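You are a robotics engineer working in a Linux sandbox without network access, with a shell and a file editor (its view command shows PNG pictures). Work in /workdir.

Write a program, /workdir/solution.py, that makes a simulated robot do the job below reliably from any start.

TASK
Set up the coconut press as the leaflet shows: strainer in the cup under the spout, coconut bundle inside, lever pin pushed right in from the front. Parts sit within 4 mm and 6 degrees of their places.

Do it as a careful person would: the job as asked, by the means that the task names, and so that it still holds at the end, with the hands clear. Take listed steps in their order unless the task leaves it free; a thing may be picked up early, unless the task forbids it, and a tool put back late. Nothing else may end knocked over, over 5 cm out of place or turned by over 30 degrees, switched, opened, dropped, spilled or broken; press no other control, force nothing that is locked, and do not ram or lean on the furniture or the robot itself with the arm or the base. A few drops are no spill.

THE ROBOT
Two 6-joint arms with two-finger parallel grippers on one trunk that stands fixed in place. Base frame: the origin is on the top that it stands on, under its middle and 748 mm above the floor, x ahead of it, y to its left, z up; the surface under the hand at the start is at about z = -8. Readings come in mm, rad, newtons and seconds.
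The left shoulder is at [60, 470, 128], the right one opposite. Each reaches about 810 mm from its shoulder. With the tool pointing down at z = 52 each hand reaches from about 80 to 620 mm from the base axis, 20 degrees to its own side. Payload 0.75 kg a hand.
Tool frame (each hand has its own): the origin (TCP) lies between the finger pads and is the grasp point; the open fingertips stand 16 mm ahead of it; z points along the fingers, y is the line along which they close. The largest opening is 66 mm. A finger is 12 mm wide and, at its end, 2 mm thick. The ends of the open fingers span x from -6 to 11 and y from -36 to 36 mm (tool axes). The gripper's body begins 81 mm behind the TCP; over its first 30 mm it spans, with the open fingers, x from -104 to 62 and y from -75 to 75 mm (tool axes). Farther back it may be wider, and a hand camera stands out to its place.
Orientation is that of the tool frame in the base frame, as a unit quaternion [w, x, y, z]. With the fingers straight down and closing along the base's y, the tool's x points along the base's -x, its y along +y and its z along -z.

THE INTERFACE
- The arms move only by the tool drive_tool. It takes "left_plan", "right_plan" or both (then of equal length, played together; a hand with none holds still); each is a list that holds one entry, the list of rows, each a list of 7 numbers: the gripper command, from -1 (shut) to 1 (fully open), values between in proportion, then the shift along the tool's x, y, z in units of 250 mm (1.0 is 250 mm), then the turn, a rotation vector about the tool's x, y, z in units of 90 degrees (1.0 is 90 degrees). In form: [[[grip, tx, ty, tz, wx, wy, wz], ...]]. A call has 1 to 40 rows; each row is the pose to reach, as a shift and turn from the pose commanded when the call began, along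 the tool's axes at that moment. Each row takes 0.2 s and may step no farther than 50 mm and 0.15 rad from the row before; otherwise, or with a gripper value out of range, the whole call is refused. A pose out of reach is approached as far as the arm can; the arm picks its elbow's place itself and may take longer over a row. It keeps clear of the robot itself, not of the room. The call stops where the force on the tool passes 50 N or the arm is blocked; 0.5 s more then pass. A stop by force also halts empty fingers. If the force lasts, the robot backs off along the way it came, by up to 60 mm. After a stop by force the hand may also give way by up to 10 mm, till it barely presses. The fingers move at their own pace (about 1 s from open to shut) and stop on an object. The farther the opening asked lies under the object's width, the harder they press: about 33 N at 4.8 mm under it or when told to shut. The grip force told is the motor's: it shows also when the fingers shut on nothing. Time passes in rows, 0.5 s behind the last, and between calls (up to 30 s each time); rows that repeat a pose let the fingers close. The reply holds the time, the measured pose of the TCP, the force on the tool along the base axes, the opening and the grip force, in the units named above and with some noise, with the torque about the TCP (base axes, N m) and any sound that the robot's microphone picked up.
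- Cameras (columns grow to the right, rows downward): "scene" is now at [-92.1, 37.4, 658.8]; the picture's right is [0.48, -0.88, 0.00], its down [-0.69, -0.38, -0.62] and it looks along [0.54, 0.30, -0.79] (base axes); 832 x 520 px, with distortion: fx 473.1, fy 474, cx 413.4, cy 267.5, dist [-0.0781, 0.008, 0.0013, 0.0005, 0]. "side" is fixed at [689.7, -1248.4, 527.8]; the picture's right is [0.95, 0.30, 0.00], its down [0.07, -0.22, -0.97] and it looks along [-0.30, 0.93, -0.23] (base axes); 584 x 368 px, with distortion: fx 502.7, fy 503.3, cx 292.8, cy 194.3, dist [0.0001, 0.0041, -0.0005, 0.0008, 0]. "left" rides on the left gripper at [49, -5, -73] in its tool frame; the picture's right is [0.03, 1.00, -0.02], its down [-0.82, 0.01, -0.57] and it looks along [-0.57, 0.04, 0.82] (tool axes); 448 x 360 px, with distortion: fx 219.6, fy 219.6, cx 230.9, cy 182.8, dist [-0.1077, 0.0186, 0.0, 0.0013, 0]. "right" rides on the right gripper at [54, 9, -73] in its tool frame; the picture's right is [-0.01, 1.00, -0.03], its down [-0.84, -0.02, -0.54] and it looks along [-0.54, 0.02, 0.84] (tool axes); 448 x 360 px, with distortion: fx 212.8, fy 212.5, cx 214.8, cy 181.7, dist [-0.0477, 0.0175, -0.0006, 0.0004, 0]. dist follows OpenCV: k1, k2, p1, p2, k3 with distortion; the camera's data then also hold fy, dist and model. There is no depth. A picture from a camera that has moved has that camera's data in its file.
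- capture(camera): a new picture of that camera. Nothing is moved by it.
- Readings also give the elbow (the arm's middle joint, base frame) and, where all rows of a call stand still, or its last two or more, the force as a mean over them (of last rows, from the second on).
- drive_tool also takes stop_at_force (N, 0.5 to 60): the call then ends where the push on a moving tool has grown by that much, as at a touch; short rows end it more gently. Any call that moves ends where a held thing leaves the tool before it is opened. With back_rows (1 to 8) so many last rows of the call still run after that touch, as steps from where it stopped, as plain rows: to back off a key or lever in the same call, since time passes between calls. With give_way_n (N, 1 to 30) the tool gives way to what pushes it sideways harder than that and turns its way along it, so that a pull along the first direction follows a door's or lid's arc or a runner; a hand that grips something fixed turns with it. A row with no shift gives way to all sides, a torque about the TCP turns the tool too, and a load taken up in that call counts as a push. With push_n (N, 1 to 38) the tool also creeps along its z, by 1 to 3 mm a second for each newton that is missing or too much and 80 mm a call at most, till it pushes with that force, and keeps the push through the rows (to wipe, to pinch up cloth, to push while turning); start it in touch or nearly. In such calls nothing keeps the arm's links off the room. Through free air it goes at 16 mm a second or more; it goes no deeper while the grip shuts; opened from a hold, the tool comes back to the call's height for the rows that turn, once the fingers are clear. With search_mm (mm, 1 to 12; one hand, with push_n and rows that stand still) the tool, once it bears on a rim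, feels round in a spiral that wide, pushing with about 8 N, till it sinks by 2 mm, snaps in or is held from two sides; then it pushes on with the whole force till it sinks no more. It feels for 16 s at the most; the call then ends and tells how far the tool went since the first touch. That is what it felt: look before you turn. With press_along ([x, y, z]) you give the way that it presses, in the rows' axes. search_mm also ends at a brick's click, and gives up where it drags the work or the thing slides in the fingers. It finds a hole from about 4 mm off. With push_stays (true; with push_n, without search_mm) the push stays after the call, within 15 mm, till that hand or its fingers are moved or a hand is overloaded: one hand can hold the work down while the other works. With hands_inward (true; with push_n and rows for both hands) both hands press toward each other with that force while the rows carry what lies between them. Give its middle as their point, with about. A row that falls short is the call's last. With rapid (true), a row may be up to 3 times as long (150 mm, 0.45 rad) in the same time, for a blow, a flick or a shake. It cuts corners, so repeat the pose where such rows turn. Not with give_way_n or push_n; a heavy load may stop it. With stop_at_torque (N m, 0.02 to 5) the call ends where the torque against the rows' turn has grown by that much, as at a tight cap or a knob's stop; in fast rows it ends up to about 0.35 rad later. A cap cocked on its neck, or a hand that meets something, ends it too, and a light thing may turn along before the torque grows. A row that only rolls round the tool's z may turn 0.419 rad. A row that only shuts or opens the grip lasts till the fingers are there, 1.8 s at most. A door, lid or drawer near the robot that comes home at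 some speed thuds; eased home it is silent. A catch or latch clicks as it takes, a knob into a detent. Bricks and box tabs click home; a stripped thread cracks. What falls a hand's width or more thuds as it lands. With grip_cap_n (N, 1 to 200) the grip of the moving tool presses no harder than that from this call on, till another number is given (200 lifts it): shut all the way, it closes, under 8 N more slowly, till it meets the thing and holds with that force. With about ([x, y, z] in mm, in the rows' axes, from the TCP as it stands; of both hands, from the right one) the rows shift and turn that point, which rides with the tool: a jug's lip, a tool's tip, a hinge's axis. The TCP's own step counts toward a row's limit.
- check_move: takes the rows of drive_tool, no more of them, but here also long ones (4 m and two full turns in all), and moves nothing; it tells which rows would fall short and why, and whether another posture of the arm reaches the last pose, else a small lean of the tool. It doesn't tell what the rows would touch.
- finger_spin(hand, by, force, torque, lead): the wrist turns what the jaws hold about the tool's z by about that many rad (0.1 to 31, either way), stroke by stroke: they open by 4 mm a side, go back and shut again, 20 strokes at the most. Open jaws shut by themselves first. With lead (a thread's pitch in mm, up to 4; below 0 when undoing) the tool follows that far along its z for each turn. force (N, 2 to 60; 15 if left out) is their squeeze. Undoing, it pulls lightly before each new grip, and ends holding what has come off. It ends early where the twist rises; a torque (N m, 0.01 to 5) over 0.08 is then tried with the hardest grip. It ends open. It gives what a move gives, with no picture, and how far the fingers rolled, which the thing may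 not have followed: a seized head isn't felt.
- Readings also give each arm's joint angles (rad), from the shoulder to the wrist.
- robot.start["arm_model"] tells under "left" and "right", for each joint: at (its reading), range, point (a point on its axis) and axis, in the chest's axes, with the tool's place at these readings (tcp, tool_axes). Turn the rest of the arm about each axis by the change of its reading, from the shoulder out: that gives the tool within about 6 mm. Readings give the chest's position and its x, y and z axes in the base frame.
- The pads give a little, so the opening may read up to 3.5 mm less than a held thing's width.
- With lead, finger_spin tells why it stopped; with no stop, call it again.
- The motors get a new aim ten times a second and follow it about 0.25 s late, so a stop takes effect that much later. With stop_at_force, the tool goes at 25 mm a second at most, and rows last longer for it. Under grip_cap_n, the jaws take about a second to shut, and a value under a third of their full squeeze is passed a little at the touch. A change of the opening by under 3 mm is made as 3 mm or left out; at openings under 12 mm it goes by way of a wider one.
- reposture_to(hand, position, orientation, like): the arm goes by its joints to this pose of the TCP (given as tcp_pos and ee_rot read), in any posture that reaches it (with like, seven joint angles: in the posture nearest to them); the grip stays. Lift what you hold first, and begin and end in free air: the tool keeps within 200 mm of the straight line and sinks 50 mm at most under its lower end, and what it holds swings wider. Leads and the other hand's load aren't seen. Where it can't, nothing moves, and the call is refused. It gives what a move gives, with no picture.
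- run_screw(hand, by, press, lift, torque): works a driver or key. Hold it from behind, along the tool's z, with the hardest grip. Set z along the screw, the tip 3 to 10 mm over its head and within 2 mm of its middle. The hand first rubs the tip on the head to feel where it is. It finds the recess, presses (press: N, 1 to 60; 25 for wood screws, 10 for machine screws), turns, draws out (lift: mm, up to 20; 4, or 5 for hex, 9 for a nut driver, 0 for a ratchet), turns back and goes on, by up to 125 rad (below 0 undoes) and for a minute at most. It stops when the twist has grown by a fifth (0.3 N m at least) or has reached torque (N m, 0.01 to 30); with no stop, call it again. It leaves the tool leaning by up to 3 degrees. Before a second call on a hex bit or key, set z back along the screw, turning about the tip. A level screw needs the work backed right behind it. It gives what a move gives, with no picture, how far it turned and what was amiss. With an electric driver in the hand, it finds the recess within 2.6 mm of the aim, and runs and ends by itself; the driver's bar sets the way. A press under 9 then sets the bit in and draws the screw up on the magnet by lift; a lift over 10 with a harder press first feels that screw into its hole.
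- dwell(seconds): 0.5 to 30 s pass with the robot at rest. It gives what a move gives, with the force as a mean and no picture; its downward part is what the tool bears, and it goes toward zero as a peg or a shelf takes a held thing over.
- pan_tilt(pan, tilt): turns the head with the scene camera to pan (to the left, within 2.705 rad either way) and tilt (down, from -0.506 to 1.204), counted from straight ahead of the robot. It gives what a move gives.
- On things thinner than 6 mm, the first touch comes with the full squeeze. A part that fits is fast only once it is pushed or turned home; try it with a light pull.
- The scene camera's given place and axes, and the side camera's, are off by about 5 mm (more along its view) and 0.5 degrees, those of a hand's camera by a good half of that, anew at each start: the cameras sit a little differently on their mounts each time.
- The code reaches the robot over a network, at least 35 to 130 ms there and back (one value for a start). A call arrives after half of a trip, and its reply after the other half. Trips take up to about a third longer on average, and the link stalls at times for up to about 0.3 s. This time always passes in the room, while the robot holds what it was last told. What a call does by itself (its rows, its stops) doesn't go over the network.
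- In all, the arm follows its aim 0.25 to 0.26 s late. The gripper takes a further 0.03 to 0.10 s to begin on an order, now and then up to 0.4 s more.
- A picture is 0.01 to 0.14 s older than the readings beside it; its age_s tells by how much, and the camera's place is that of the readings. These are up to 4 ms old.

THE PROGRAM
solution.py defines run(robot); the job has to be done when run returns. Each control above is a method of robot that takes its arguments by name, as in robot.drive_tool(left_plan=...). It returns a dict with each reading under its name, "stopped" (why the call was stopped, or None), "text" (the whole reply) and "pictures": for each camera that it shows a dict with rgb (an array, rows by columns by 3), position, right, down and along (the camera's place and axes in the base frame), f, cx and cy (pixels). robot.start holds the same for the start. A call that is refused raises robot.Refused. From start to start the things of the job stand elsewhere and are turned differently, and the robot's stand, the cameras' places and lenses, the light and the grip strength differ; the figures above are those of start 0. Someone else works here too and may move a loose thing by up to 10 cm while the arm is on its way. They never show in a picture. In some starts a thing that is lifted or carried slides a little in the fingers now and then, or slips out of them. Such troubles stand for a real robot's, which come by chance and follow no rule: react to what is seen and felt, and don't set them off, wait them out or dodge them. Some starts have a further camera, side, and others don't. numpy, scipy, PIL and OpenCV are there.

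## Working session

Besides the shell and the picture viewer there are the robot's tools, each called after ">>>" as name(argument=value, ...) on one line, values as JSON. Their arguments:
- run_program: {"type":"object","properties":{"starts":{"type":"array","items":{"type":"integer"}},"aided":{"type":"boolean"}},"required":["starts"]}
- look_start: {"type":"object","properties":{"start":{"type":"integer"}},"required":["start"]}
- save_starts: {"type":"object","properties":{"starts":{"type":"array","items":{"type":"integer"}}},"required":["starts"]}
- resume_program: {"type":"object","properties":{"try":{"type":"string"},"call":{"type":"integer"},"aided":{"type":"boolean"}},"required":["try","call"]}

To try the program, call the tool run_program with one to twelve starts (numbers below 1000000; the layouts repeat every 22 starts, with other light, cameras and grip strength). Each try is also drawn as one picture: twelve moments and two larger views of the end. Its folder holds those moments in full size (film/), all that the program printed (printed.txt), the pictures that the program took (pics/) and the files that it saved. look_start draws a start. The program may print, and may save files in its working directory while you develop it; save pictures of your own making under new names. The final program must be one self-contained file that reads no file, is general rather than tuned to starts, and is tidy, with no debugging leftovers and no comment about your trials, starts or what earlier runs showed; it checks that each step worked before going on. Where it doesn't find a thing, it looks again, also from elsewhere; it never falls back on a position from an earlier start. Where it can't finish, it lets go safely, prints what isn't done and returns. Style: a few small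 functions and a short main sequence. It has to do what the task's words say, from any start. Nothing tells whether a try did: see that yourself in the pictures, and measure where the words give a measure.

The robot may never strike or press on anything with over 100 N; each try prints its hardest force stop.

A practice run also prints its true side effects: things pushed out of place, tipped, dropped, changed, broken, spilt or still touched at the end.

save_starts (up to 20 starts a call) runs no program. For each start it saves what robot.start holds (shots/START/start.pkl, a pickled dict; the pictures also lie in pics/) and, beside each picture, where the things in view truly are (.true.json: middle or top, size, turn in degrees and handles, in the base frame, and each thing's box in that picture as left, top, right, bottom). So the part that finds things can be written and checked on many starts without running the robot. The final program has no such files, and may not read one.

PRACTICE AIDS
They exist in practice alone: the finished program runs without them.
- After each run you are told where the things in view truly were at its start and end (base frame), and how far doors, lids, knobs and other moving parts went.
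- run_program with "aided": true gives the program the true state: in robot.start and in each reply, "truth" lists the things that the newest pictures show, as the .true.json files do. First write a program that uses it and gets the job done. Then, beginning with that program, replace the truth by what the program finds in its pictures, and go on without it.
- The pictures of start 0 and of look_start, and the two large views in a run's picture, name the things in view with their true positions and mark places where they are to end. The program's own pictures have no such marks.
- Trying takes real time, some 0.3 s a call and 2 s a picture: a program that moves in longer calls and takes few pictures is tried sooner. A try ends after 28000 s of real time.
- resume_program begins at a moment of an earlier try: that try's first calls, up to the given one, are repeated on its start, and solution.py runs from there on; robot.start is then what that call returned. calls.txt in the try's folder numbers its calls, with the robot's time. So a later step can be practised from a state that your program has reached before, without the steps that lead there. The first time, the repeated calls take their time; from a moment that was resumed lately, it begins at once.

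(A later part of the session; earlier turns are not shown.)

View /tmp/a.png

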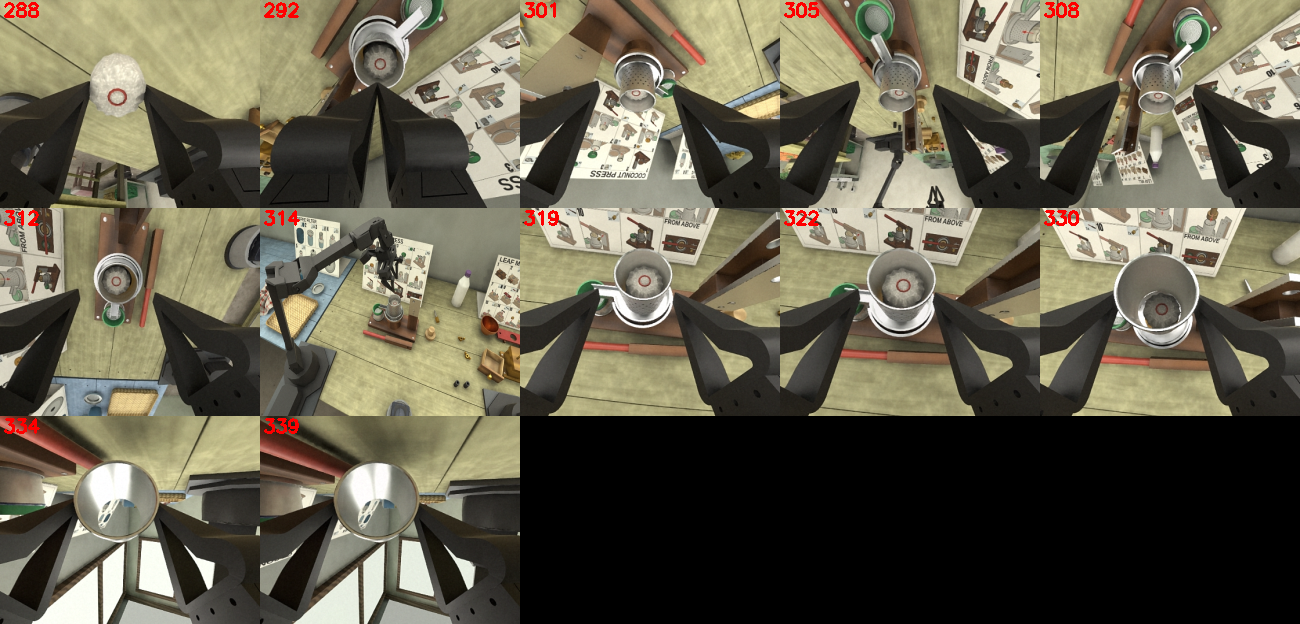

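```bash
cd /workdir; ls; ls src dev; wc -l src/*; cat src/i_bench.py
```

```text
__pycache__
dev
pics
runs
shots
solution.py
src
start0
dev:
build.sh
caps.py
chk.py
design.py
dims.py
drop.py
ed.py
ends.txt
errfit.py
f1.py
fing.py
fit.pkl
fr.py
g1.pkl
g1.py
g2.py
g3.pkl
g3.py
g4.py
hook.py
layouts.py
lg.sh
load.py
m1.py
m2.py
m3.py
m4.py
measure.py
press.pkl
press2.pkl
servo_sim.py
sfm.py
sfm0.pkl
sm.py
solution_036.py
t.py
t1.py
t10.py
t11.py
t12.py
t12.sh
t13.py
t14.py
t15.py
t2.py
t3.py
t4.py
t5.py
t6.py
t6.sh
t7.py
t8.py
t9.py
tmpe.py
tmpx.py
tri.py
truth.py
v2.py
v3.py
vf.py
x1.py
x2.py
x3.py
x4.py
x5.py
xlib.py

src:
a_geometry.py
b_things.py
c_arm.py
d_views.py
e_fit.py
f_find.py
g_hand.py
h_plan.py
i_bench.py
j_task.py
k_job.py
  167 src/a_geometry.py
   75 src/b_things.py
   63 src/c_arm.py
  186 src/d_views.py
   66 src/e_fit.py
  181 src/f_find.py
  138 src/g_hand.py
  125 src/h_plan.py
  250 src/i_bench.py
  190 src/j_task.py
  286 src/k_job.py
 1727 total


# ---------------------------------------------------------------- what stands where

# x, y, z, yaw, pitch and roll of the tool for the first look round, and for resting out of the way.
LOOKOUTS = {"left": [(470, 500, 265, -25, -10, 0), (300, 530, 260, -60, 0, 25), (230, 400, 260, -100, -20, -15),
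                     (190, 280, 260, 40, 0, 0), (190, 190, 280, -10, 30, -20), (330, 130, 305, -10, 0, 0),
                     (430, 260, 300, -100, -5, 10), (340, 340, 270, -30, -20, 0)],
            "right": [(410, -200, 290, 60, -5, 0), (400, -140, 305, 110, 15, -20), (290, -90, 305, 15, 0, 20),
                      (170, -130, 280, 100, -20, 0), (180, -150, 270, 30, 25, -10), (260, -250, 265, 50, 0, 0)]}
RESTS = {"left": (240, 640, 290, 40), "right": (270, -500, 300, 0)}
NEIGHBOURS = np.array([(595, 1100), (-800, -245)])  # the stretches of y where other work is laid out
SURE = 0.33


def tool_pose(x, y, z, *angles):
    return shift(x, y, z) @ pointing(*angles)


class Rig:
    """The robot, and what it knows of the things before it."""

    def __init__(self, robot):
        self.robot, self.reading, self.calibration = robot, robot.start, Calibration()
        self.hands = {side: Hand(self, side) for side in SHOULDERS}
        self.things, self.last_seen, self.table_tints = {}, {}, {}
        self.failed_grasps, self.lookout_shift = [], np.eye(4)
        self.clutter = []  # generous outlines of what is not part of the job

    @property
    def size(self):
        return self.things["press"].size

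    @property
    def table(self):
        return self.calibration.table

    def mounted(self):
        """The press and the parts that are on it."""
        return ["press"] + [name for name in PARTS
                            if name in self.things and self.things[name].hull[:, 2].min() > self.table + 12]

    def top_of_loose_parts(self):
        return max([self.table] + [thing.hull[:, 2].max()
                                   for thing in self.others("leaflet", "bottle", *self.mounted())])

    def lose(self, name):
        if name in self.things:
            self.last_seen[name] = self.things.pop(name)

    def others(self, *names):
        return [thing for name, thing in self.things.items() if name not in names]

    def obstacles(self, *names):
        return FIXTURES + self.others(*names)

    def look(self, camera):
        own = self.hands.get(camera)
        view = View(camera, self.robot.capture(camera=camera)["pictures"][camera], own and own.told_joints)
        view.pose = self.calibration.correct(view)
        view.arms = [(hand, hand.told_joints, hand.width) for hand in self.hands.values()]
        self.mask(view)
        return view

    def mask(self, view):
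        view.robot_solids = []
        for hand, joints, width in view.arms:
            frames = hand.frames(joints + hand.offsets)
            view.robot_solids += fingers(frames[2], width) + ([] if hand.side == view.camera else arm_solids(frames))

    def gaze(self, place):
        """A picture by the head's camera."""
        tilt = np.arctan2(660 - place[2], np.hypot(place[0] + 110, place[1]))
        self.reading = self.robot.pan_tilt(pan=float(np.arctan2(place[1], place[0] + 110)), tilt=float(min(tilt, 1.2)))
        return self.look("scene")

    def resting(self, hand):
        return norm(hand.tool[:3, 3] - RESTS[hand.side][:3]) < 50 and not hand.holds

    def rest(self, but=None):
        for side, hand in self.hands.items():
            if hand is not but and not self.resting(hand):
                travel(hand, tool_pose(*RESTS[side]))

    def sweep(self, views, area=AREA):
        reliefs = [Relief(self.obstacles(*but), self.table, area) for but in ([], ["press", *PARTS])]
        return Sweep(views, self.table_tints, *reliefs)


def look_round(rig):
    """Pictures of the whole table; the next ones will be taken from elsewhere."""
    views, aside = [], rig.lookout_shift
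    rig.lookout_shift = shift(*RANDOM.uniform((-25, -40, 0), (0, 40, 25)))
    for side, hand in rig.hands.items():
        for lookout in LOOKOUTS[side]:
            travel(hand, aside @ tool_pose(*lookout))
            views.append(rig.look(side))
        rig.rest()
    return views + [rig.gaze(place) for place in carry(aside, [(290, 250, 0), (230, 0, 0)])]


def calibrate(rig, views):
    calibration = Calibration()
    for view in views:
        view.pose = calibration.correct(view)
        calibration.add(view)
    if len(calibration.pairs) < 200 or calibration.solve((30, 20, 10, 6, 4, 3, 2, 1.5, 1.2, 1, 0.7, 0.6, 0.6)) > 0.7:
        raise Setback("the pictures don't agree")
    rig.calibration = calibration
    for side, hand in rig.hands.items():
        own = [view for view in views if view.camera == side]
        errors = []
        for view in own:
            tool, view.robot_solids = hand.frames(view.joints + hand.offsets)[2], []
            tips = fit(Thing(fingers(np.eye(4), 66, FINGERTIP), tool), [view], (1, 1, 1))[0]
            errors.append(carry(inv(tool), tips.place))
        hand.tip_error = hand.tip_error @ shift(*np.median(errors, 0))
    top = np.c_[RANDOM.uniform((100, -200), (500, 550), (2000, 2)), np.full(2000, rig.table)]
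    for view in views:
        rig.mask(view)
    for camera in Calibration.FIRST:
        colours = [view.sample(view.project(top[view.sees(top)])[0][None])[0] for view in views
                   if view.camera == camera]
        rig.table_tints[camera] = np.median(tint_of(np.vstack(colours)), 0)


def find_leaflet(rig):
    """A wedge round the points in the largest slanted plane; the leaflets in line with it and the wall behind."""
    points = rig.calibration.points[rig.calibration.points[:, 2] > 15]
    triples = points[RANDOM.integers(len(points), size=(300, 3))]
    normals = unit(np.cross(triples[:, 1] - triples[:, 0], triples[:, 2] - triples[:, 0]))
    within = (abs(normals @ points.T - (normals * triples[:, 0]).sum(1)[:, None]) < 3) & normals.any(1)[:, None]
    points = points[within[within.sum(1).argmax()]]
    points = points[norm(points - np.median(points, 0), axis=1) < 330]
    normal = np.linalg.svd(points - points.mean(0), full_matrices=False)[2][2]
    normal *= np.sign(normal[2])
    pose = shift(*points.mean(0)) @ turn(z=heading(-normal))
    across = carry(inv(pose), points)[:, 1]
    sides = min(across.min() - 15, across.max() - 425), max(across.max() + 15, across.min() + 425)
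    foot, top = np.array([0, 285]) + rig.table - pose[2, 3]
    lean = normal[2] / norm(normal[:2])
    section = (foot * lean, foot), (top * lean, top), (top * lean + 50, foot)
    own, *beside = [Block([(x, y, z) for x, z in section for y in ys]) for ys in (sides, *NEIGHBOURS - pose[1, 3])]
    wall = box(top * lean + np.array([75, 300]), (-1000, 1000), (foot, 900))
    return Thing([own], pose), Thing([*beside, wall], pose @ shift(-20))


def find_clutter(sweep):
    """Prisms over whatever else is not of the table's colour."""
    relief = sweep.relief
    known = ndimage.maximum_filter(relief.heights.reshape(relief.counts), 15).ravel() > 0
    strange = sweep.read(sweep.tints, relief.cells, np.array(10))[:, 3] * ~known
    patches = ndimage.label(strange.reshape(relief.counts) > 0.8)[0].ravel()
    for patch in np.unique(patches[strange > 1.15]):
        cells = relief.places[patches == patch, :2]
        middle, sides, angle = cv2.minAreaRect(np.float32(cells))
        corners = cv2.boxPoints((middle, np.add(sides, 10), angle))
        if len(cells) > 15:
            yield Thing([Block([(x, y, relief.table + z) for x, y in corners for z in (0, min(max(sides) + 15, 70))])])


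def confirm(rig, name, views, guesses, spread):
    """The best of some guesses after fitting, if the pictures bear it out; a part must also have its colour."""
    fitted = [Guess(*fit(guess.thing, views, spread, rig.others(name)), guess.likeness)
              for guess in guesses if guess.likeness > 0.08 or name not in PARTS]
    return max((guess for guess in fitted if guess.support > SURE), key=lambda guess: guess.merit, default=NOTHING)


def find_standing(rig, name, sweep, sizes):
    guesses = sorted((guess for size in sizes for guess in sweep.standing(name, size)), key=lambda guess: -guess.merit)
    if found := confirm(rig, name, sweep.views, guesses[:4], (3, 3, 1.5, 0, 0, 2, 0.015 * (len(sizes) > 1))).thing:
        rig.things[name] = found
        sweep.relief.add(found)


def survey(rig):
    views = look_round(rig)
    calibrate(rig, views)
    sweep = rig.sweep(views)
    find_standing(rig, "press", sweep, (0.93, 0.97, 1.01, 1.05))
    if "press" not in rig.things:
        raise Setback("the press is not to be seen")
    rig.things["leaflet"], backdrop = find_leaflet(rig)
    sweep.relief.add(rig.things["leaflet"])
    for name in PARTS:
        find_standing(rig, name, sweep, [rig.size])
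    find_standing(rig, "bottle", sweep, [1.0])
    sweep.relief.add(backdrop)
    rig.clutter = [backdrop, *find_clutter(sweep)]


def look_at(rig, place, count=4):
    """Pictures of a place from several sides, by the nearer hand and by the head."""
    hand = min(rig.hands.values(), key=lambda hand: norm(place - SHOULDERS[hand.side]))
    rig.rest(but=hand)
    stands = [shift(*place) @ pointing(yaw, pitch) @ shift(40, 0, -distance)
              for yaw, pitch, distance in itertools.product(range(0, 360, 30), (-15, 0, 15), (170, 230, 290))]
    stands = [tool for tool in stands
              if np.isfinite(effort(hand, tool, 66, rig.obstacles() + rig.clutter, 10 * UP, 15))]
    views, visited = [], [place + 300 * UP]
    for _ in stands[:count]:
        travel(hand, max(stands,
                         key=lambda tool: norm(visited - tool[:3, 3], axis=1).min() - 0.5 * norm(tool[:3, 3] - place)))
        hand.open()
        visited.append(hand.tool[:3, 3])
        views.append(rig.look(hand.side))
    return views + [rig.gaze(place)]


def check_press(rig, views, but=(), focus=None):
    """Measures the press anew, most exactly round `focus`; what is on it and beside it goes along."""
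    group = [name for name in rig.mounted() if name not in but]
    others = rig.others(*group)
    whole = Thing([rig.things[name] for name in group])
    whole, support = track(whole, views, (1.5, 1.5, 1, 0, 0, 0.3), others, rig.things["press"].pose)
    if focus is not None:
        closer, borne_out = fit(whole, views, (0.9, 0.9, 0.4), others, shift(*focus), 42 * rig.size)
        whole = closer if borne_out > SURE else whole
    if support > 0.7 * SURE:
        for name, thing in list(rig.things.items()):
            if whole.distance(thing.hull).min() < 40:
                pose = whole.pose @ thing.pose
                pose[2, 3] = pose[2, 3] if name in [*group, *but] else thing.place[2]
                rig.things[name] = thing.at(pose)


def identify(rig, name, sweep, last):
    """The likeliest pose of a part, if any; upright on the table, unless another fits clearly better."""
    found = confirm(rig, name, sweep.views, sweep.standing(name, rig.size), (3, 3, 1.5, 0, 0, 2))
    if found.merit < 0.75 or name == "lever":
        guesses = sweep.tumbled(name, rig.size, last or rig.things["press"]) + [Guess(last, 0, 0.25)] * bool(last)
        other = confirm(rig, name, sweep.views, guesses, (3, 3, 3, 5, 5, 5))
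        return other if other.merit > found.merit + 0.08 else found
    return found


def search(rig, name):
    """Looks for a part round where it was last seen and, unless it is plainly there, all over the table."""
    last, found = rig.last_seen.get(name), NOTHING
    if last:
        middle = last.hull.mean(0)[:2] if name != "lever" else carry(last.frame, [70, 0, 0])[:2]
        views = look_at(rig, np.r_[middle, min(last.place[2], 70)])
        check_press(rig, views)
        found = identify(rig, name, rig.sweep(views, np.clip([middle - 260, middle + 260], *AREA)), last)
    if found.merit < 0.62:
        rig.rest()
        found = max(found, identify(rig, name, rig.sweep(look_round(rig)), last), key=lambda guess: guess.merit)
    if not found.thing:
        raise Setback(f"the {name} is not to be seen")
    rig.things[name] = found.thing
```

```bash
cd /workdir; cat src/j_task.py src/k_job.py
```

```text
# ---------------------------------------------------------------- how each part is taken and where it goes

class Part(NamedTuple):
    host: str        # what it goes onto
    seat: tuple      # its origin from the host's, in the press's axes
    depth: float     # how far it travels between first touch and release
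    pinch: tuple     # where the pads take it
    width: float     # its thickness there
    slack: float     # how much wider the fingers open to let it go
    force: float     # the grip that it bears (N)


PARTS = {"cup": Part("press", (-98.3, 0, 22), 6, (0, 0, 37), 58, 10, 12),
         "strainer": Part("cup", (0, 0, 36), 12, (0, 0, 20), 59, 10, 12),
         "pan": Part("press", (0, 0, 92), 7, (0, 44.8, 16), 2.5, 10, 40),
         "disc": Part("pan", (0, 0, 4), 7, (0, 0, 10), 58, 5, 20),
         "sleeve": Part("disc", (0, 0, 0), 12, (0, 31.5, 62), 2.2, 10, 40),
         "bundle": Part("sleeve", (0, 0, 12), 19, (0, 0, 27), 53, 5, 4),
         "plunger": Part("sleeve", (0, 0, 51.5), 23, (0, 0, 41), 32, 10, 25),
         "lever": Part("press", (-89.7, 0, 218), 29, (97, 0, 0), 22, 10, 40),
         "pin": Part("press", (100.3, -30.8, 218), 45, (-2, 0, 0), 21, 14, 40)}
ROUND = ("cup", "strainer", "disc", "sleeve", "bundle", "plunger")
SPINS = [turn(z=angle) for angle in range(0, 360, 15)]
BUNDLE_FALL = 44.5
BETWEEN_ARMS = np.array([220, 10, 0])


class Goal(NamedTuple):
    pose: np.ndarray   # where the part is let go
    way: np.ndarray    # the direction from which it comes
    depth: float
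    on_press: bool
    lean: np.ndarray = np.eye(4)   # for a fallen part that can't be turned quite upright at one go


class Move(NamedTuple):
    effort: float
    hand: Hand = None
    twist: np.ndarray = None   # the part as the fingers hold it, from the part as it lies
    grip: np.ndarray = None    # the tool, from the part as the fingers hold it
    goal: Goal = None
    spin: np.ndarray = None    # the part at its goal, from the goal


def symmetries(thing, name):
    """The changes of a part's pose after which it fits the same."""
    if name in ("lever", "pin"):
        return [turn(x=angle) for angle in range(0, 360, 15 if name == "pin" else 180)]
    if name in ("disc", "sleeve") and tilt_of(thing.pose) > 60:
        return SPINS + [shift(z=thing.solids[0].high * thing.size) @ turn(x=180) @ spin for spin in SPINS]
    return SPINS if name in ROUND else SPINS[:1]


def seat_of(rig, name):
    part, press = PARTS[name], rig.things["press"]
    seat = shift(*rig.things[part.host].place - press.place) @ press.pose @ shift(*np.multiply(part.seat, rig.size))
    return seat @ turn(z=90) if name == "pin" else seat


def goal_of(rig, name):
    seat = seat_of(rig, name)
    way = -seat[:3, 0] if name == "pin" else UP
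    return Goal(shift(z=BUNDLE_FALL * rig.size * (name == "bundle")) @ seat, way, PARTS[name].depth * rig.size, True)


def lead_of(rig, name):
    """The point of a part that first meets what it goes into."""
    return np.multiply({"lever": (190, 0, -14), "pin": (58, 0, 0)}.get(name, (0, 0, 0)), rig.size)


def entered(rig, name):
    """Whether a part lies on the line along which it goes in."""
    goal = goal_of(rig, name)
    return norm(np.cross(rig.things[name].place - goal.pose[:3, 3], goal.way)) < 12


def off_centre(rig, name):
    return (rig.things[name].place - rig.things["press"].place) * [1, 1, 0]


def seated(rig, name):
    """Whether a part sits on its host, in line with that or with the press's axis."""
    if name not in rig.things or PARTS[name].host not in rig.things:
        return False
    off = inv(seat_of(rig, name)) @ rig.things[name].pose
    slant = tilt_of(off) if name in ROUND else norm(turn_of(off)) if name != "pin" else 0
    leeway = 3 if name == "bundle" else 1
    aside = min(norm(off[:2, 3]), norm(off_centre(rig, name)))
    return np.hypot(aside, off[2, 3]) < 3.8 * leeway and slant < 4.5 * leeway


def opening(rig, name, slack=14):
    return min(66, PARTS[name].width * rig.size + slack)


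def grips(rig, name, square):
    """Ways to take a part: the drawback, the tool's pose from the part's, and how the closing fingers move the part.

    Beside something the fingers may lean, stand aside or take it higher; leaning, they don't hold it `square`.
    """
    pinch = np.array(PARTS[name].pinch)
    holds = [(0, shift(*pinch * [1, side, 1] * rig.size)) for side in {1, -1 if pinch[1] else 1}]
    pitches, dodges = (0, 12, -12, 24, -24, 35, -35, 45, -45), [(0, 0, 0)]
    if name == "pan":
        holds = [(0, spin @ hold) for _, hold in holds for spin in SPINS if (spin @ hold)[0, 3] > -35]
    elif name == "lever":
        holds = [(abs(x) / 10 + abs(roll) / 20, shift(x) @ holds[0][1] @ turn(x=roll)) for x in (0, -24, 24, 48)
                 for roll in (0, 90)]
        pitches, dodges = pitches[:5], dodges + [(0, 3, 7)] + ([] if square else [(7, 3, 8), (14, 2, 7), (21, 1, 5)])
    elif name in ROUND and name != "sleeve" and not square:
        pitches += tuple(pitch * side for pitch in (55, 65, 80, 95, 120, 140) for side in (1, -1))
        dodges += [(0, 0, -5)]
    elif name == "pin":
        holds += [] if square else [(0.5, holds[0][1] @ turn(z=180))]
        pitches, dodges = (25, 15, 35) if square else pitches, dodges + [(0, 3, 2), (0, 5, 4)]
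    dodges = {(lean * side, aside * side, higher) for lean, aside, higher in dodges for side in (1, -1)}
    ways = []
    for (drawback, hold), pitch, (lean, aside, higher) in itertools.product(holds, pitches, dodges):
        slant, shallow = abs(pitch - pitches[0]), 6 * (name == "sleeve" and abs(pitch) > 30)
        ways.append((drawback + min((slant / 17) ** 2, slant / 6) + (lean / 10) ** 2 + abs(higher) / 4,
                     hold @ shift(z=higher + shallow) @ pointing(0, pitch, lean) @ shift(*-PAD), shift(y=-aside)))
    return sorted(ways, key=lambda way: way[0])


def delivery(rig, name, thing, hand, grip, goal):
    """The effort of bringing a part to its goal with this grip, and the easiest of its like poses there."""
    width, obstacles, approach = opening(rig, name, 2), rig.obstacles(name), (goal.depth + 25) * goal.way
    spins = [spin @ goal.lean for spin in symmetries(thing.at(goal.pose), name)]
    return min(((effort(hand, goal.pose @ spin @ grip, width, obstacles, approach), spin) for spin in spins),
               key=lambda choice: choice[0])


def plan(rig, name, thing, goal):
    """The easiest move of a part to a goal."""
    best, width = Move(np.inf), opening(rig, name)
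    for (drawback, grip, slide), hand in itertools.product(grips(rig, name, goal.on_press), rig.hands.values()):
        giving, given = 0, None
        for twist in (spin @ slide for spin in symmetries(thing, name)):
            tool = thing.pose @ twist @ grip
            too_low = carry(tool, finger_points(width))[:, 2].min() < thing.hull[:, 2].min()
            if tool[2, 2] < -0.45 and not too_low and drawback + giving + 1 < best.effort:
                total = drawback + effort(hand, tool, width, rig.obstacles(name), -50 * tool[:3, 2])
                total += 6 * sum(other is hand and norm(step_between(tool, failed)) < 22
                                 for other, failed in rig.failed_grasps)
                if total < best.effort:
                    total += max(0, *10 - clearance(hand, hand.joints_at(tool), width, rig.clutter)) / 2.5
                    giving, given = (giving, given) if giving else delivery(rig, name, thing, hand, grip, goal)
                    best = min(best, Move(total + giving, hand, twist, grip, goal, given), key=lambda move: move.effort)
    return best


def free_spots(rig, name, near):
    """Goals on the table with room round them, the nearest first."""
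    thing = Thing(SHAPES[name], size=rig.size)
    places = np.array(list(itertools.product(range(100, 460, 20), range(-120, 560, 20),
                                             [rig.table - thing.hull[:, 2].min()])))
    offered = [1000 * UP]
    for place in places[np.argsort(norm(places - near, axis=1))]:
        for yaw in ([0] if name in ROUND else [0, 90, 45, -90]) if norm(offered - place, axis=1).min() > 50 else []:
            pose = shift(*place) @ turn(z=yaw - 90 * (name != "pin"))
            if gaps(carry(pose, thing.wires), 0, rig.obstacles(name) + rig.clutter).min() > 28:
                offered.append(place)
                yield Goal(pose, UP, 2, False)


def next_move(rig, name):
    """The move to the part's seat if that is easy, else to a spot on the table from which it is."""
    thing, seat = rig.things[name], goal_of(rig, name)
    best = plan(rig, name, thing, seat)
    for patience, spot in zip(range(12, 60, 4), free_spots(rig, name, BETWEEN_ARMS)):
        if best.effort < patience:
            break
        move = plan(rig, name, thing, spot)
        if move.effort + 5 < best.effort:
            move = move._replace(effort=move.effort + plan(rig, name, thing.at(spot.pose), seat).effort + 3)
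            best = min(best, move, key=lambda move: move.effort)
    return best if best.hand else righting(rig, name)


def righting(rig, name):
    """The move that puts a fallen part down as nearly upright as may be."""
    for angle in (28, -28, 60, -60, 85, -85) if name in ROUND else ():
        lean = shift(z=-Thing(SHAPES[name], turn(y=angle), rig.size).hull[:, 2].min()) @ turn(y=angle)
        for spot in itertools.islice(free_spots(rig, name, rig.things[name].place), 6):
            if (move := plan(rig, name, rig.things[name], spot._replace(lean=lean))).hand:
                return move
    rig.lose(name)
    raise Setback(f"the {name} can't be taken as it lies")


# ---------------------------------------------------------------- the job

PECKS = {None: [(0, 0), (0, 0), (1.3, 0), (-1.3, 0), (0, 1.3), (0, -1.3), *itertools.product((1.6, -1.6), repeat=2)],
         "lever": [(0, 0), (1, 0), (-1, 0), (0, 0), (2, 0), (-2, 0)]}
LAST_PUSH = {"lever": (-4, 6, 3), "pin": (-2, 8, 8)}  # it is pushed home along itself: from, to, stride
# How far a part may have given way in the fingers, as far as one picture tells.
GIVE = {None: (2, 0.5, 2, 1.5, 4, 1.5), "pin": (2, 0.5, 2, 6, 4, 1.5), "lever": (0.6, 0.5, 2, 0, 4, 1.5),
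        "bundle": (1.5, 1, 2)}
FREEDOM = {"bundle": (1, 1, 0, 0, 0, 0), "lever": (1.5, 1, 1, 0, 1, 1)}  # what one picture tells of them at rest


def check_part(rig, name, views, spread):
    """Measures a part that should lie where it is known to."""
    freedom = FREEDOM.get(name, (1, 1, 1, 1, 1, name not in ROUND))
    thing, support = track(rig.things[name], views, np.multiply(spread, freedom), rig.others(name))
    if support < SURE * (0.7 if name == "bundle" else 1):
        rig.lose(name)
        raise Setback(f"the {name} is not where it should be")
    rig.things[name] = thing


def withdraw(hand, width):
    hand.open(width)
    back = -hand.tool[:3, 2]
    hand.creep(shift(*25 * back) @ hand.tool, back, 9)
    hand.follow([hand.joints_near(shift(*15 * back) @ hand.tool)])
    hand.open()


def let_go(rig, hand):
    name = hand.holds
    rig.things[name], hand.holds, hand.load = hand.held, None, None
    withdraw(hand, opening(rig, name, PARTS[name].slack))


def check_load(rig, hand):
    """Measures how the part lies in the fingers, the squashed bundle by its tie; returns the picture."""
    name, view = hand.holds, rig.look(hand.side)
    firm = Thing(BUNDLE_TIE, hand.held.pose, rig.size) if name == "bundle" else hand.held
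    pivot = hand.tool @ shift(*PAD) @ turn(y=-heading(hand.load.pose[::2, 0]))
    held, support = track(firm, [view], GIVE.get(name, GIVE[None]), rig.others(), pivot)
    width, seen = PARTS[name].width * rig.size, support > 0.6 * SURE
    if hand.width < 0.8 * width - 1 or (width < 6 and not seen):
        let_go(rig, hand)
        rig.lose(name)
        raise Setback(f"the {name} is not in the fingers")
    if seen:
        hand.load = hand.load.at(inv(hand.tool) @ held.pose)
    view.robot_solids.append(hand.held)
    return view


def check_mouth(rig, name, view):
    goal = goal_of(rig, name)
    check_press(rig, [view], focus=carry(goal.pose, lead_of(rig, name)) + goal.depth * goal.way)


def reach_round(rig, name, move):
    """Brings the open fingers round a part, looking twice on the way."""
    def grasp():
        return rig.things[name].pose @ move.twist @ move.grip

    hand = move.hand
    rig.failed_grasps.append((hand, grasp()))
    travel(hand, grasp() @ shift(z=-50))
    hand.open()
    check_part(rig, name, [rig.look(hand.side)], (2.5, 2.5, 1.2, 0, 0, 1.5))
    hand.open(opening(rig, name))
    hand.follow([hand.joints_near(grasp() @ shift(z=-25))], 12)
    hand.settle(grasp() @ shift(z=-25), grasp()[:3, 2], 0.8)
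    check_part(rig, name, [rig.look(hand.side)], (1, 1, 0.5, 0, 0, 0.5))
    if hand.creep(grasp(), grasp()[:3, 2], 6) > 3:
        withdraw(hand, opening(rig, name))
        raise Setback(f"the fingers don't get round the {name}")
    rig.failed_grasps.pop()


def take(rig, name, move):
    hand = move.hand
    rig.rest(but=hand)
    if name == "lever" and move.goal.on_press:  # it will hide the cheeks, so these are sighted first
        travel(hand, shift(z=move.goal.depth + 12) @ move.goal.pose @ move.spin @ move.grip)
        check_mouth(rig, name, rig.look(hand.side))
    try:
        reach_round(rig, name, move)
    except Setback:
        rig.lose(name)
        raise
    ways_out = [goal_of(rig, name).way] if entered(rig, name) else [UP, unit(UP - hand.tool[:3, 2]), -hand.tool[:3, 2]]
    thing = rig.things.pop(name)
    hand.holds, hand.load = name, thing.at(inv(hand.tool) @ thing.pose @ move.twist)
    hand.shut(PARTS[name].force)
    lifts = [hand.joints_near(shift(*45 * way) @ hand.tool) for way in ways_out]
    freest = max(lifts, key=lambda lift: min(12, *clearance(hand, lift, hand.width, rig.obstacles(), hand.load)))
    hand.follow([freest], 10)
    check_load(rig, hand)


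class Insertion:
    """Brings the part that a hand holds along the last stretch to its goal."""

    def __init__(self, hand, goal, spin):
        self.rig, self.hand, self.name, self.goal, self.spin = hand.rig, hand, hand.holds, goal, spin
        self.lead = lead_of(self.rig, self.name)
        self.short, self.home, self.stride = LAST_PUSH.get(self.name, (0, 0, 0)) if goal.on_press else (0, 0, 0)

    def pose(self, back, aside=(0, 0)):
        sideways, way = self.goal.pose[:3, 1], self.goal.way
        offset = back * way + np.array(aside) @ [sideways, np.cross(sideways, way)]
        return shift(*offset) @ self.goal.pose @ shift(self.short) @ self.spin

    def tool(self, back, aside=(0, 0)):
        return self.pose(back, aside) @ inv(self.hand.load.pose)

    def sight(self):
        """Measures the part and, unless it hides it, its place."""
        view = check_load(self.rig, self.hand)
        if self.goal.on_press and self.name != "lever":
            check_mouth(self.rig, self.name, view)
            self.goal = goal_of(self.rig, self.name)
        if self.goal.on_press and self.name == "bundle":  # fingers that open inside the sleeve would lift it
            tips = carry(self.tool(0), finger_points(self.hand.width))
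            rise = self.rig.things["sleeve"].hull[:, 2].max() + 4 - tips[:, 2].min()
            self.goal = self.goal._replace(pose=shift(z=rise) @ self.goal.pose, depth=self.goal.depth - rise)

    def lag(self, back):
        return (carry(self.hand.held.pose, self.lead) - carry(self.pose(back), self.lead)) @ self.goal.way

    def ease_in(self, aside):
        """Whether the part goes in; one that is held up may give way in the fingers, so it is looked at too."""
        self.sight()
        self.hand.settle(self.tool(self.goal.depth + 4, aside), self.goal.way, 0.45,
                         carry(self.hand.load.pose, self.lead))
        for back in (self.goal.depth - 9, 0) if self.short else (0,):
            left = self.hand.creep(self.tool(back, aside), -self.goal.way)
            check_load(self.rig, self.hand)
            if self.goal.on_press and (left > 3.2 or self.lag(back) > 4.5):
                return False
        if self.short:
            self.push_home(aside)
        return True

    def push_home(self, aside):
        """Pushes the part against its stop and eases off; the lever, which that swings aside, is set straight."""
        along, stroke = self.goal.pose[:3, 0], self.home - self.short
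        left = self.hand.creep(shift(*stroke * along) @ self.tool(0, aside), along, self.stride, force=36)
        if self.name == "lever":
            self.hand.settle(shift(*(stroke - left - 0.7) * along) @ self.tool(0, np.multiply(aside, 0.5)), UP, 0.6)
        else:
            self.hand.nudge(shift(*2 * along) @ self.hand.tool)

    def run(self):
        """Whether the part has gone in; where it is held up, it is tried again a little to the side."""
        travel(self.hand, self.tool(self.goal.depth + 25))
        self.sight()
        self.hand.settle(self.tool(self.goal.depth + 12), self.goal.way, 1.3)
        for aside in PECKS.get(self.name, PECKS[None]):
            if self.ease_in(aside):
                return True
            self.hand.creep(shift(*-self.goal.way * self.lag(self.goal.depth + 8)) @ self.hand.tool, self.goal.way, 9)
        self.hand.follow([self.hand.joints_near(self.tool(self.goal.depth + 25))], 10)
        return False


def fits_in_hand(rig, hand, goal):
    """The effort of bringing what the hand holds to a goal, and the easiest of its like poses there."""
    askew = hand.holds == "lever" and hand.width > abs(hand.load.pose[1, 1:3]).round() @ (22, 28) * rig.size + 0.7
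    if goal.on_press and askew:
        return np.inf, None
    return delivery(rig, hand.holds, hand.load, hand, inv(hand.load.pose), goal)


def put(rig, hand, goal):
    name = hand.holds
    awkward, spin = fits_in_hand(rig, hand, goal)
    if np.isinf(awkward):
        raise Setback(f"the {name} can't be brought in as it is held")
    if not Insertion(hand, goal, spin).run():
        set_down(rig, hand)
        if before := dict(itertools.pairwise(reversed(PARTS))).get(name):
            rig.lose(before)
        raise Setback(f"the {name} is held up short of its place")
    let_go(rig, hand)
    if goal.on_press:
        check_seat(rig, name, [rig.look(hand.side)] if hand.tool[2, 2] < -0.6 else look_at(rig, goal.pose[:3, 3]))
    else:
        rig.things[name] = rig.things[name].at(goal.pose)
        check_part(rig, name, [rig.look(hand.side)], (2.5, 2.5, 0, 0, 0, 1.5))


def check_seat(rig, name, views):
    """Measures a part that was just put in, and what it went onto."""
    if name in ("bundle", "lever"):
        rig.things[name] = rig.things[name].at(seat_of(rig, name))
    hosts = {PARTS[name].host} & {"pan", "sleeve"}
    check_press(rig, views, but=[name, *hosts])
    for host in hosts:
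        check_part(rig, host, views, (1, 1, 0.3, 0, 0, 1.5))
    check_part(rig, name, views, {"pin": (2, 1, 1, 15, 1, 1), "lever": (0, 2, 0.3, 0, 0, 1.5)}.get(name, [1.5] * 6))
    if seated(rig, name) and name not in ("bundle", "lever", "pin"):
        thing = rig.things[name]
        level = shift(*thing.place[:2], seat_of(rig, name)[2, 3]) @ turn(z=heading(thing.pose[:, 0]))
        rig.things[name] = thing.at(level)
        check_part(rig, name, views, (1, 1, 0, 0, 0, 0.5))


def centre_bundle(rig):
    """The bundle may land against the sleeve's wall; the sleeve is slid within its play to push it back."""
    for _ in range(2):
        sleeve, off = rig.things["sleeve"], off_centre(rig, "bundle")
        if norm(off) < 2.7 and norm(off_centre(rig, "sleeve")) < 2.4:
            return
        slide = shift(*-1.4 * unit(off) * (norm(off - off_centre(rig, "sleeve")) > 2) - off_centre(rig, "sleeve"))
        move = plan(rig, "sleeve", sleeve, Goal(sleeve.pose, UP, 0, True))
        if hand := move.hand:
            reach_round(rig, "sleeve", move)
            sleeve = rig.things["sleeve"] = sleeve.at(slide @ rig.things["sleeve"].pose)
            try:
                hand.shut(PARTS["sleeve"].force)
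                hand.settle(sleeve.pose @ move.twist @ move.grip, UP, 0.6)
            finally:
                withdraw(hand, opening(rig, "sleeve"))
            check_seat(rig, "bundle", [rig.look(hand.side)])


def set_down(rig, hand):
    """Puts what the hand holds onto a free spot of the table: upright or, failing that, as it hangs."""
    held = hand.held
    spots = list(itertools.islice(free_spots(rig, hand.holds, held.place), 30))
    hanging = turn(z=-heading(held.pose[:, 0])) @ shift(*-held.place[:2], -held.hull[:, 2].min()) @ held.pose
    spots += [spot._replace(pose=spot.pose @ shift(z=rig.table - spot.pose[2, 3]) @ hanging) for spot in spots]
    for spot in spots:
        if fits_in_hand(rig, hand, spot)[0] < 8:
            return put(rig, hand, spot)
    raise Setback(f"there is no room to put the {hand.holds} down")


def missing(rig):
    return [name for name in PARTS if not seated(rig, name)]


def advance(rig, name):
    """One step toward getting a part into its place."""
    if hand := next((hand for hand in rig.hands.values() if hand.holds), None):
        check_load(rig, hand)
        if hand.holds == name and np.isfinite(fits_in_hand(rig, hand, goal_of(rig, name))[0]):
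            put(rig, hand, goal_of(rig, name))
        else:
            set_down(rig, hand)
    elif name not in rig.things:
        search(rig, name)
    else:
        move = next_move(rig, name)
        take(rig, name, move)
        put(rig, move.hand, goal_of(rig, name) if move.goal.on_press else move.goal)
    if name == "bundle" and seated(rig, name):
        centre_bundle(rig)


def persist(step, done, tries):
    """Repeats a step until it is done."""
    for _ in range(tries):
        if not done():
            try:
                step()
            except Setback as setback:
                print("Setback:", setback)
    return done()


def clear_hands(rig):
    for hand in rig.hands.values():
        if hand.holds:
            set_down(rig, hand)
    rig.rest()


def run(robot):
    rig = Rig(robot)
    if persist(lambda: survey(rig), lambda: "press" in rig.things, 3):
        persist(lambda: advance(rig, missing(rig)[0]), lambda: not missing(rig), 45)
    persist(lambda: clear_hands(rig), lambda: all(rig.resting(hand) for hand in rig.hands.values()), 3)
    if undone := missing(rig):
        print("Not done: these parts are not in their places:", ", ".join(undone))
```

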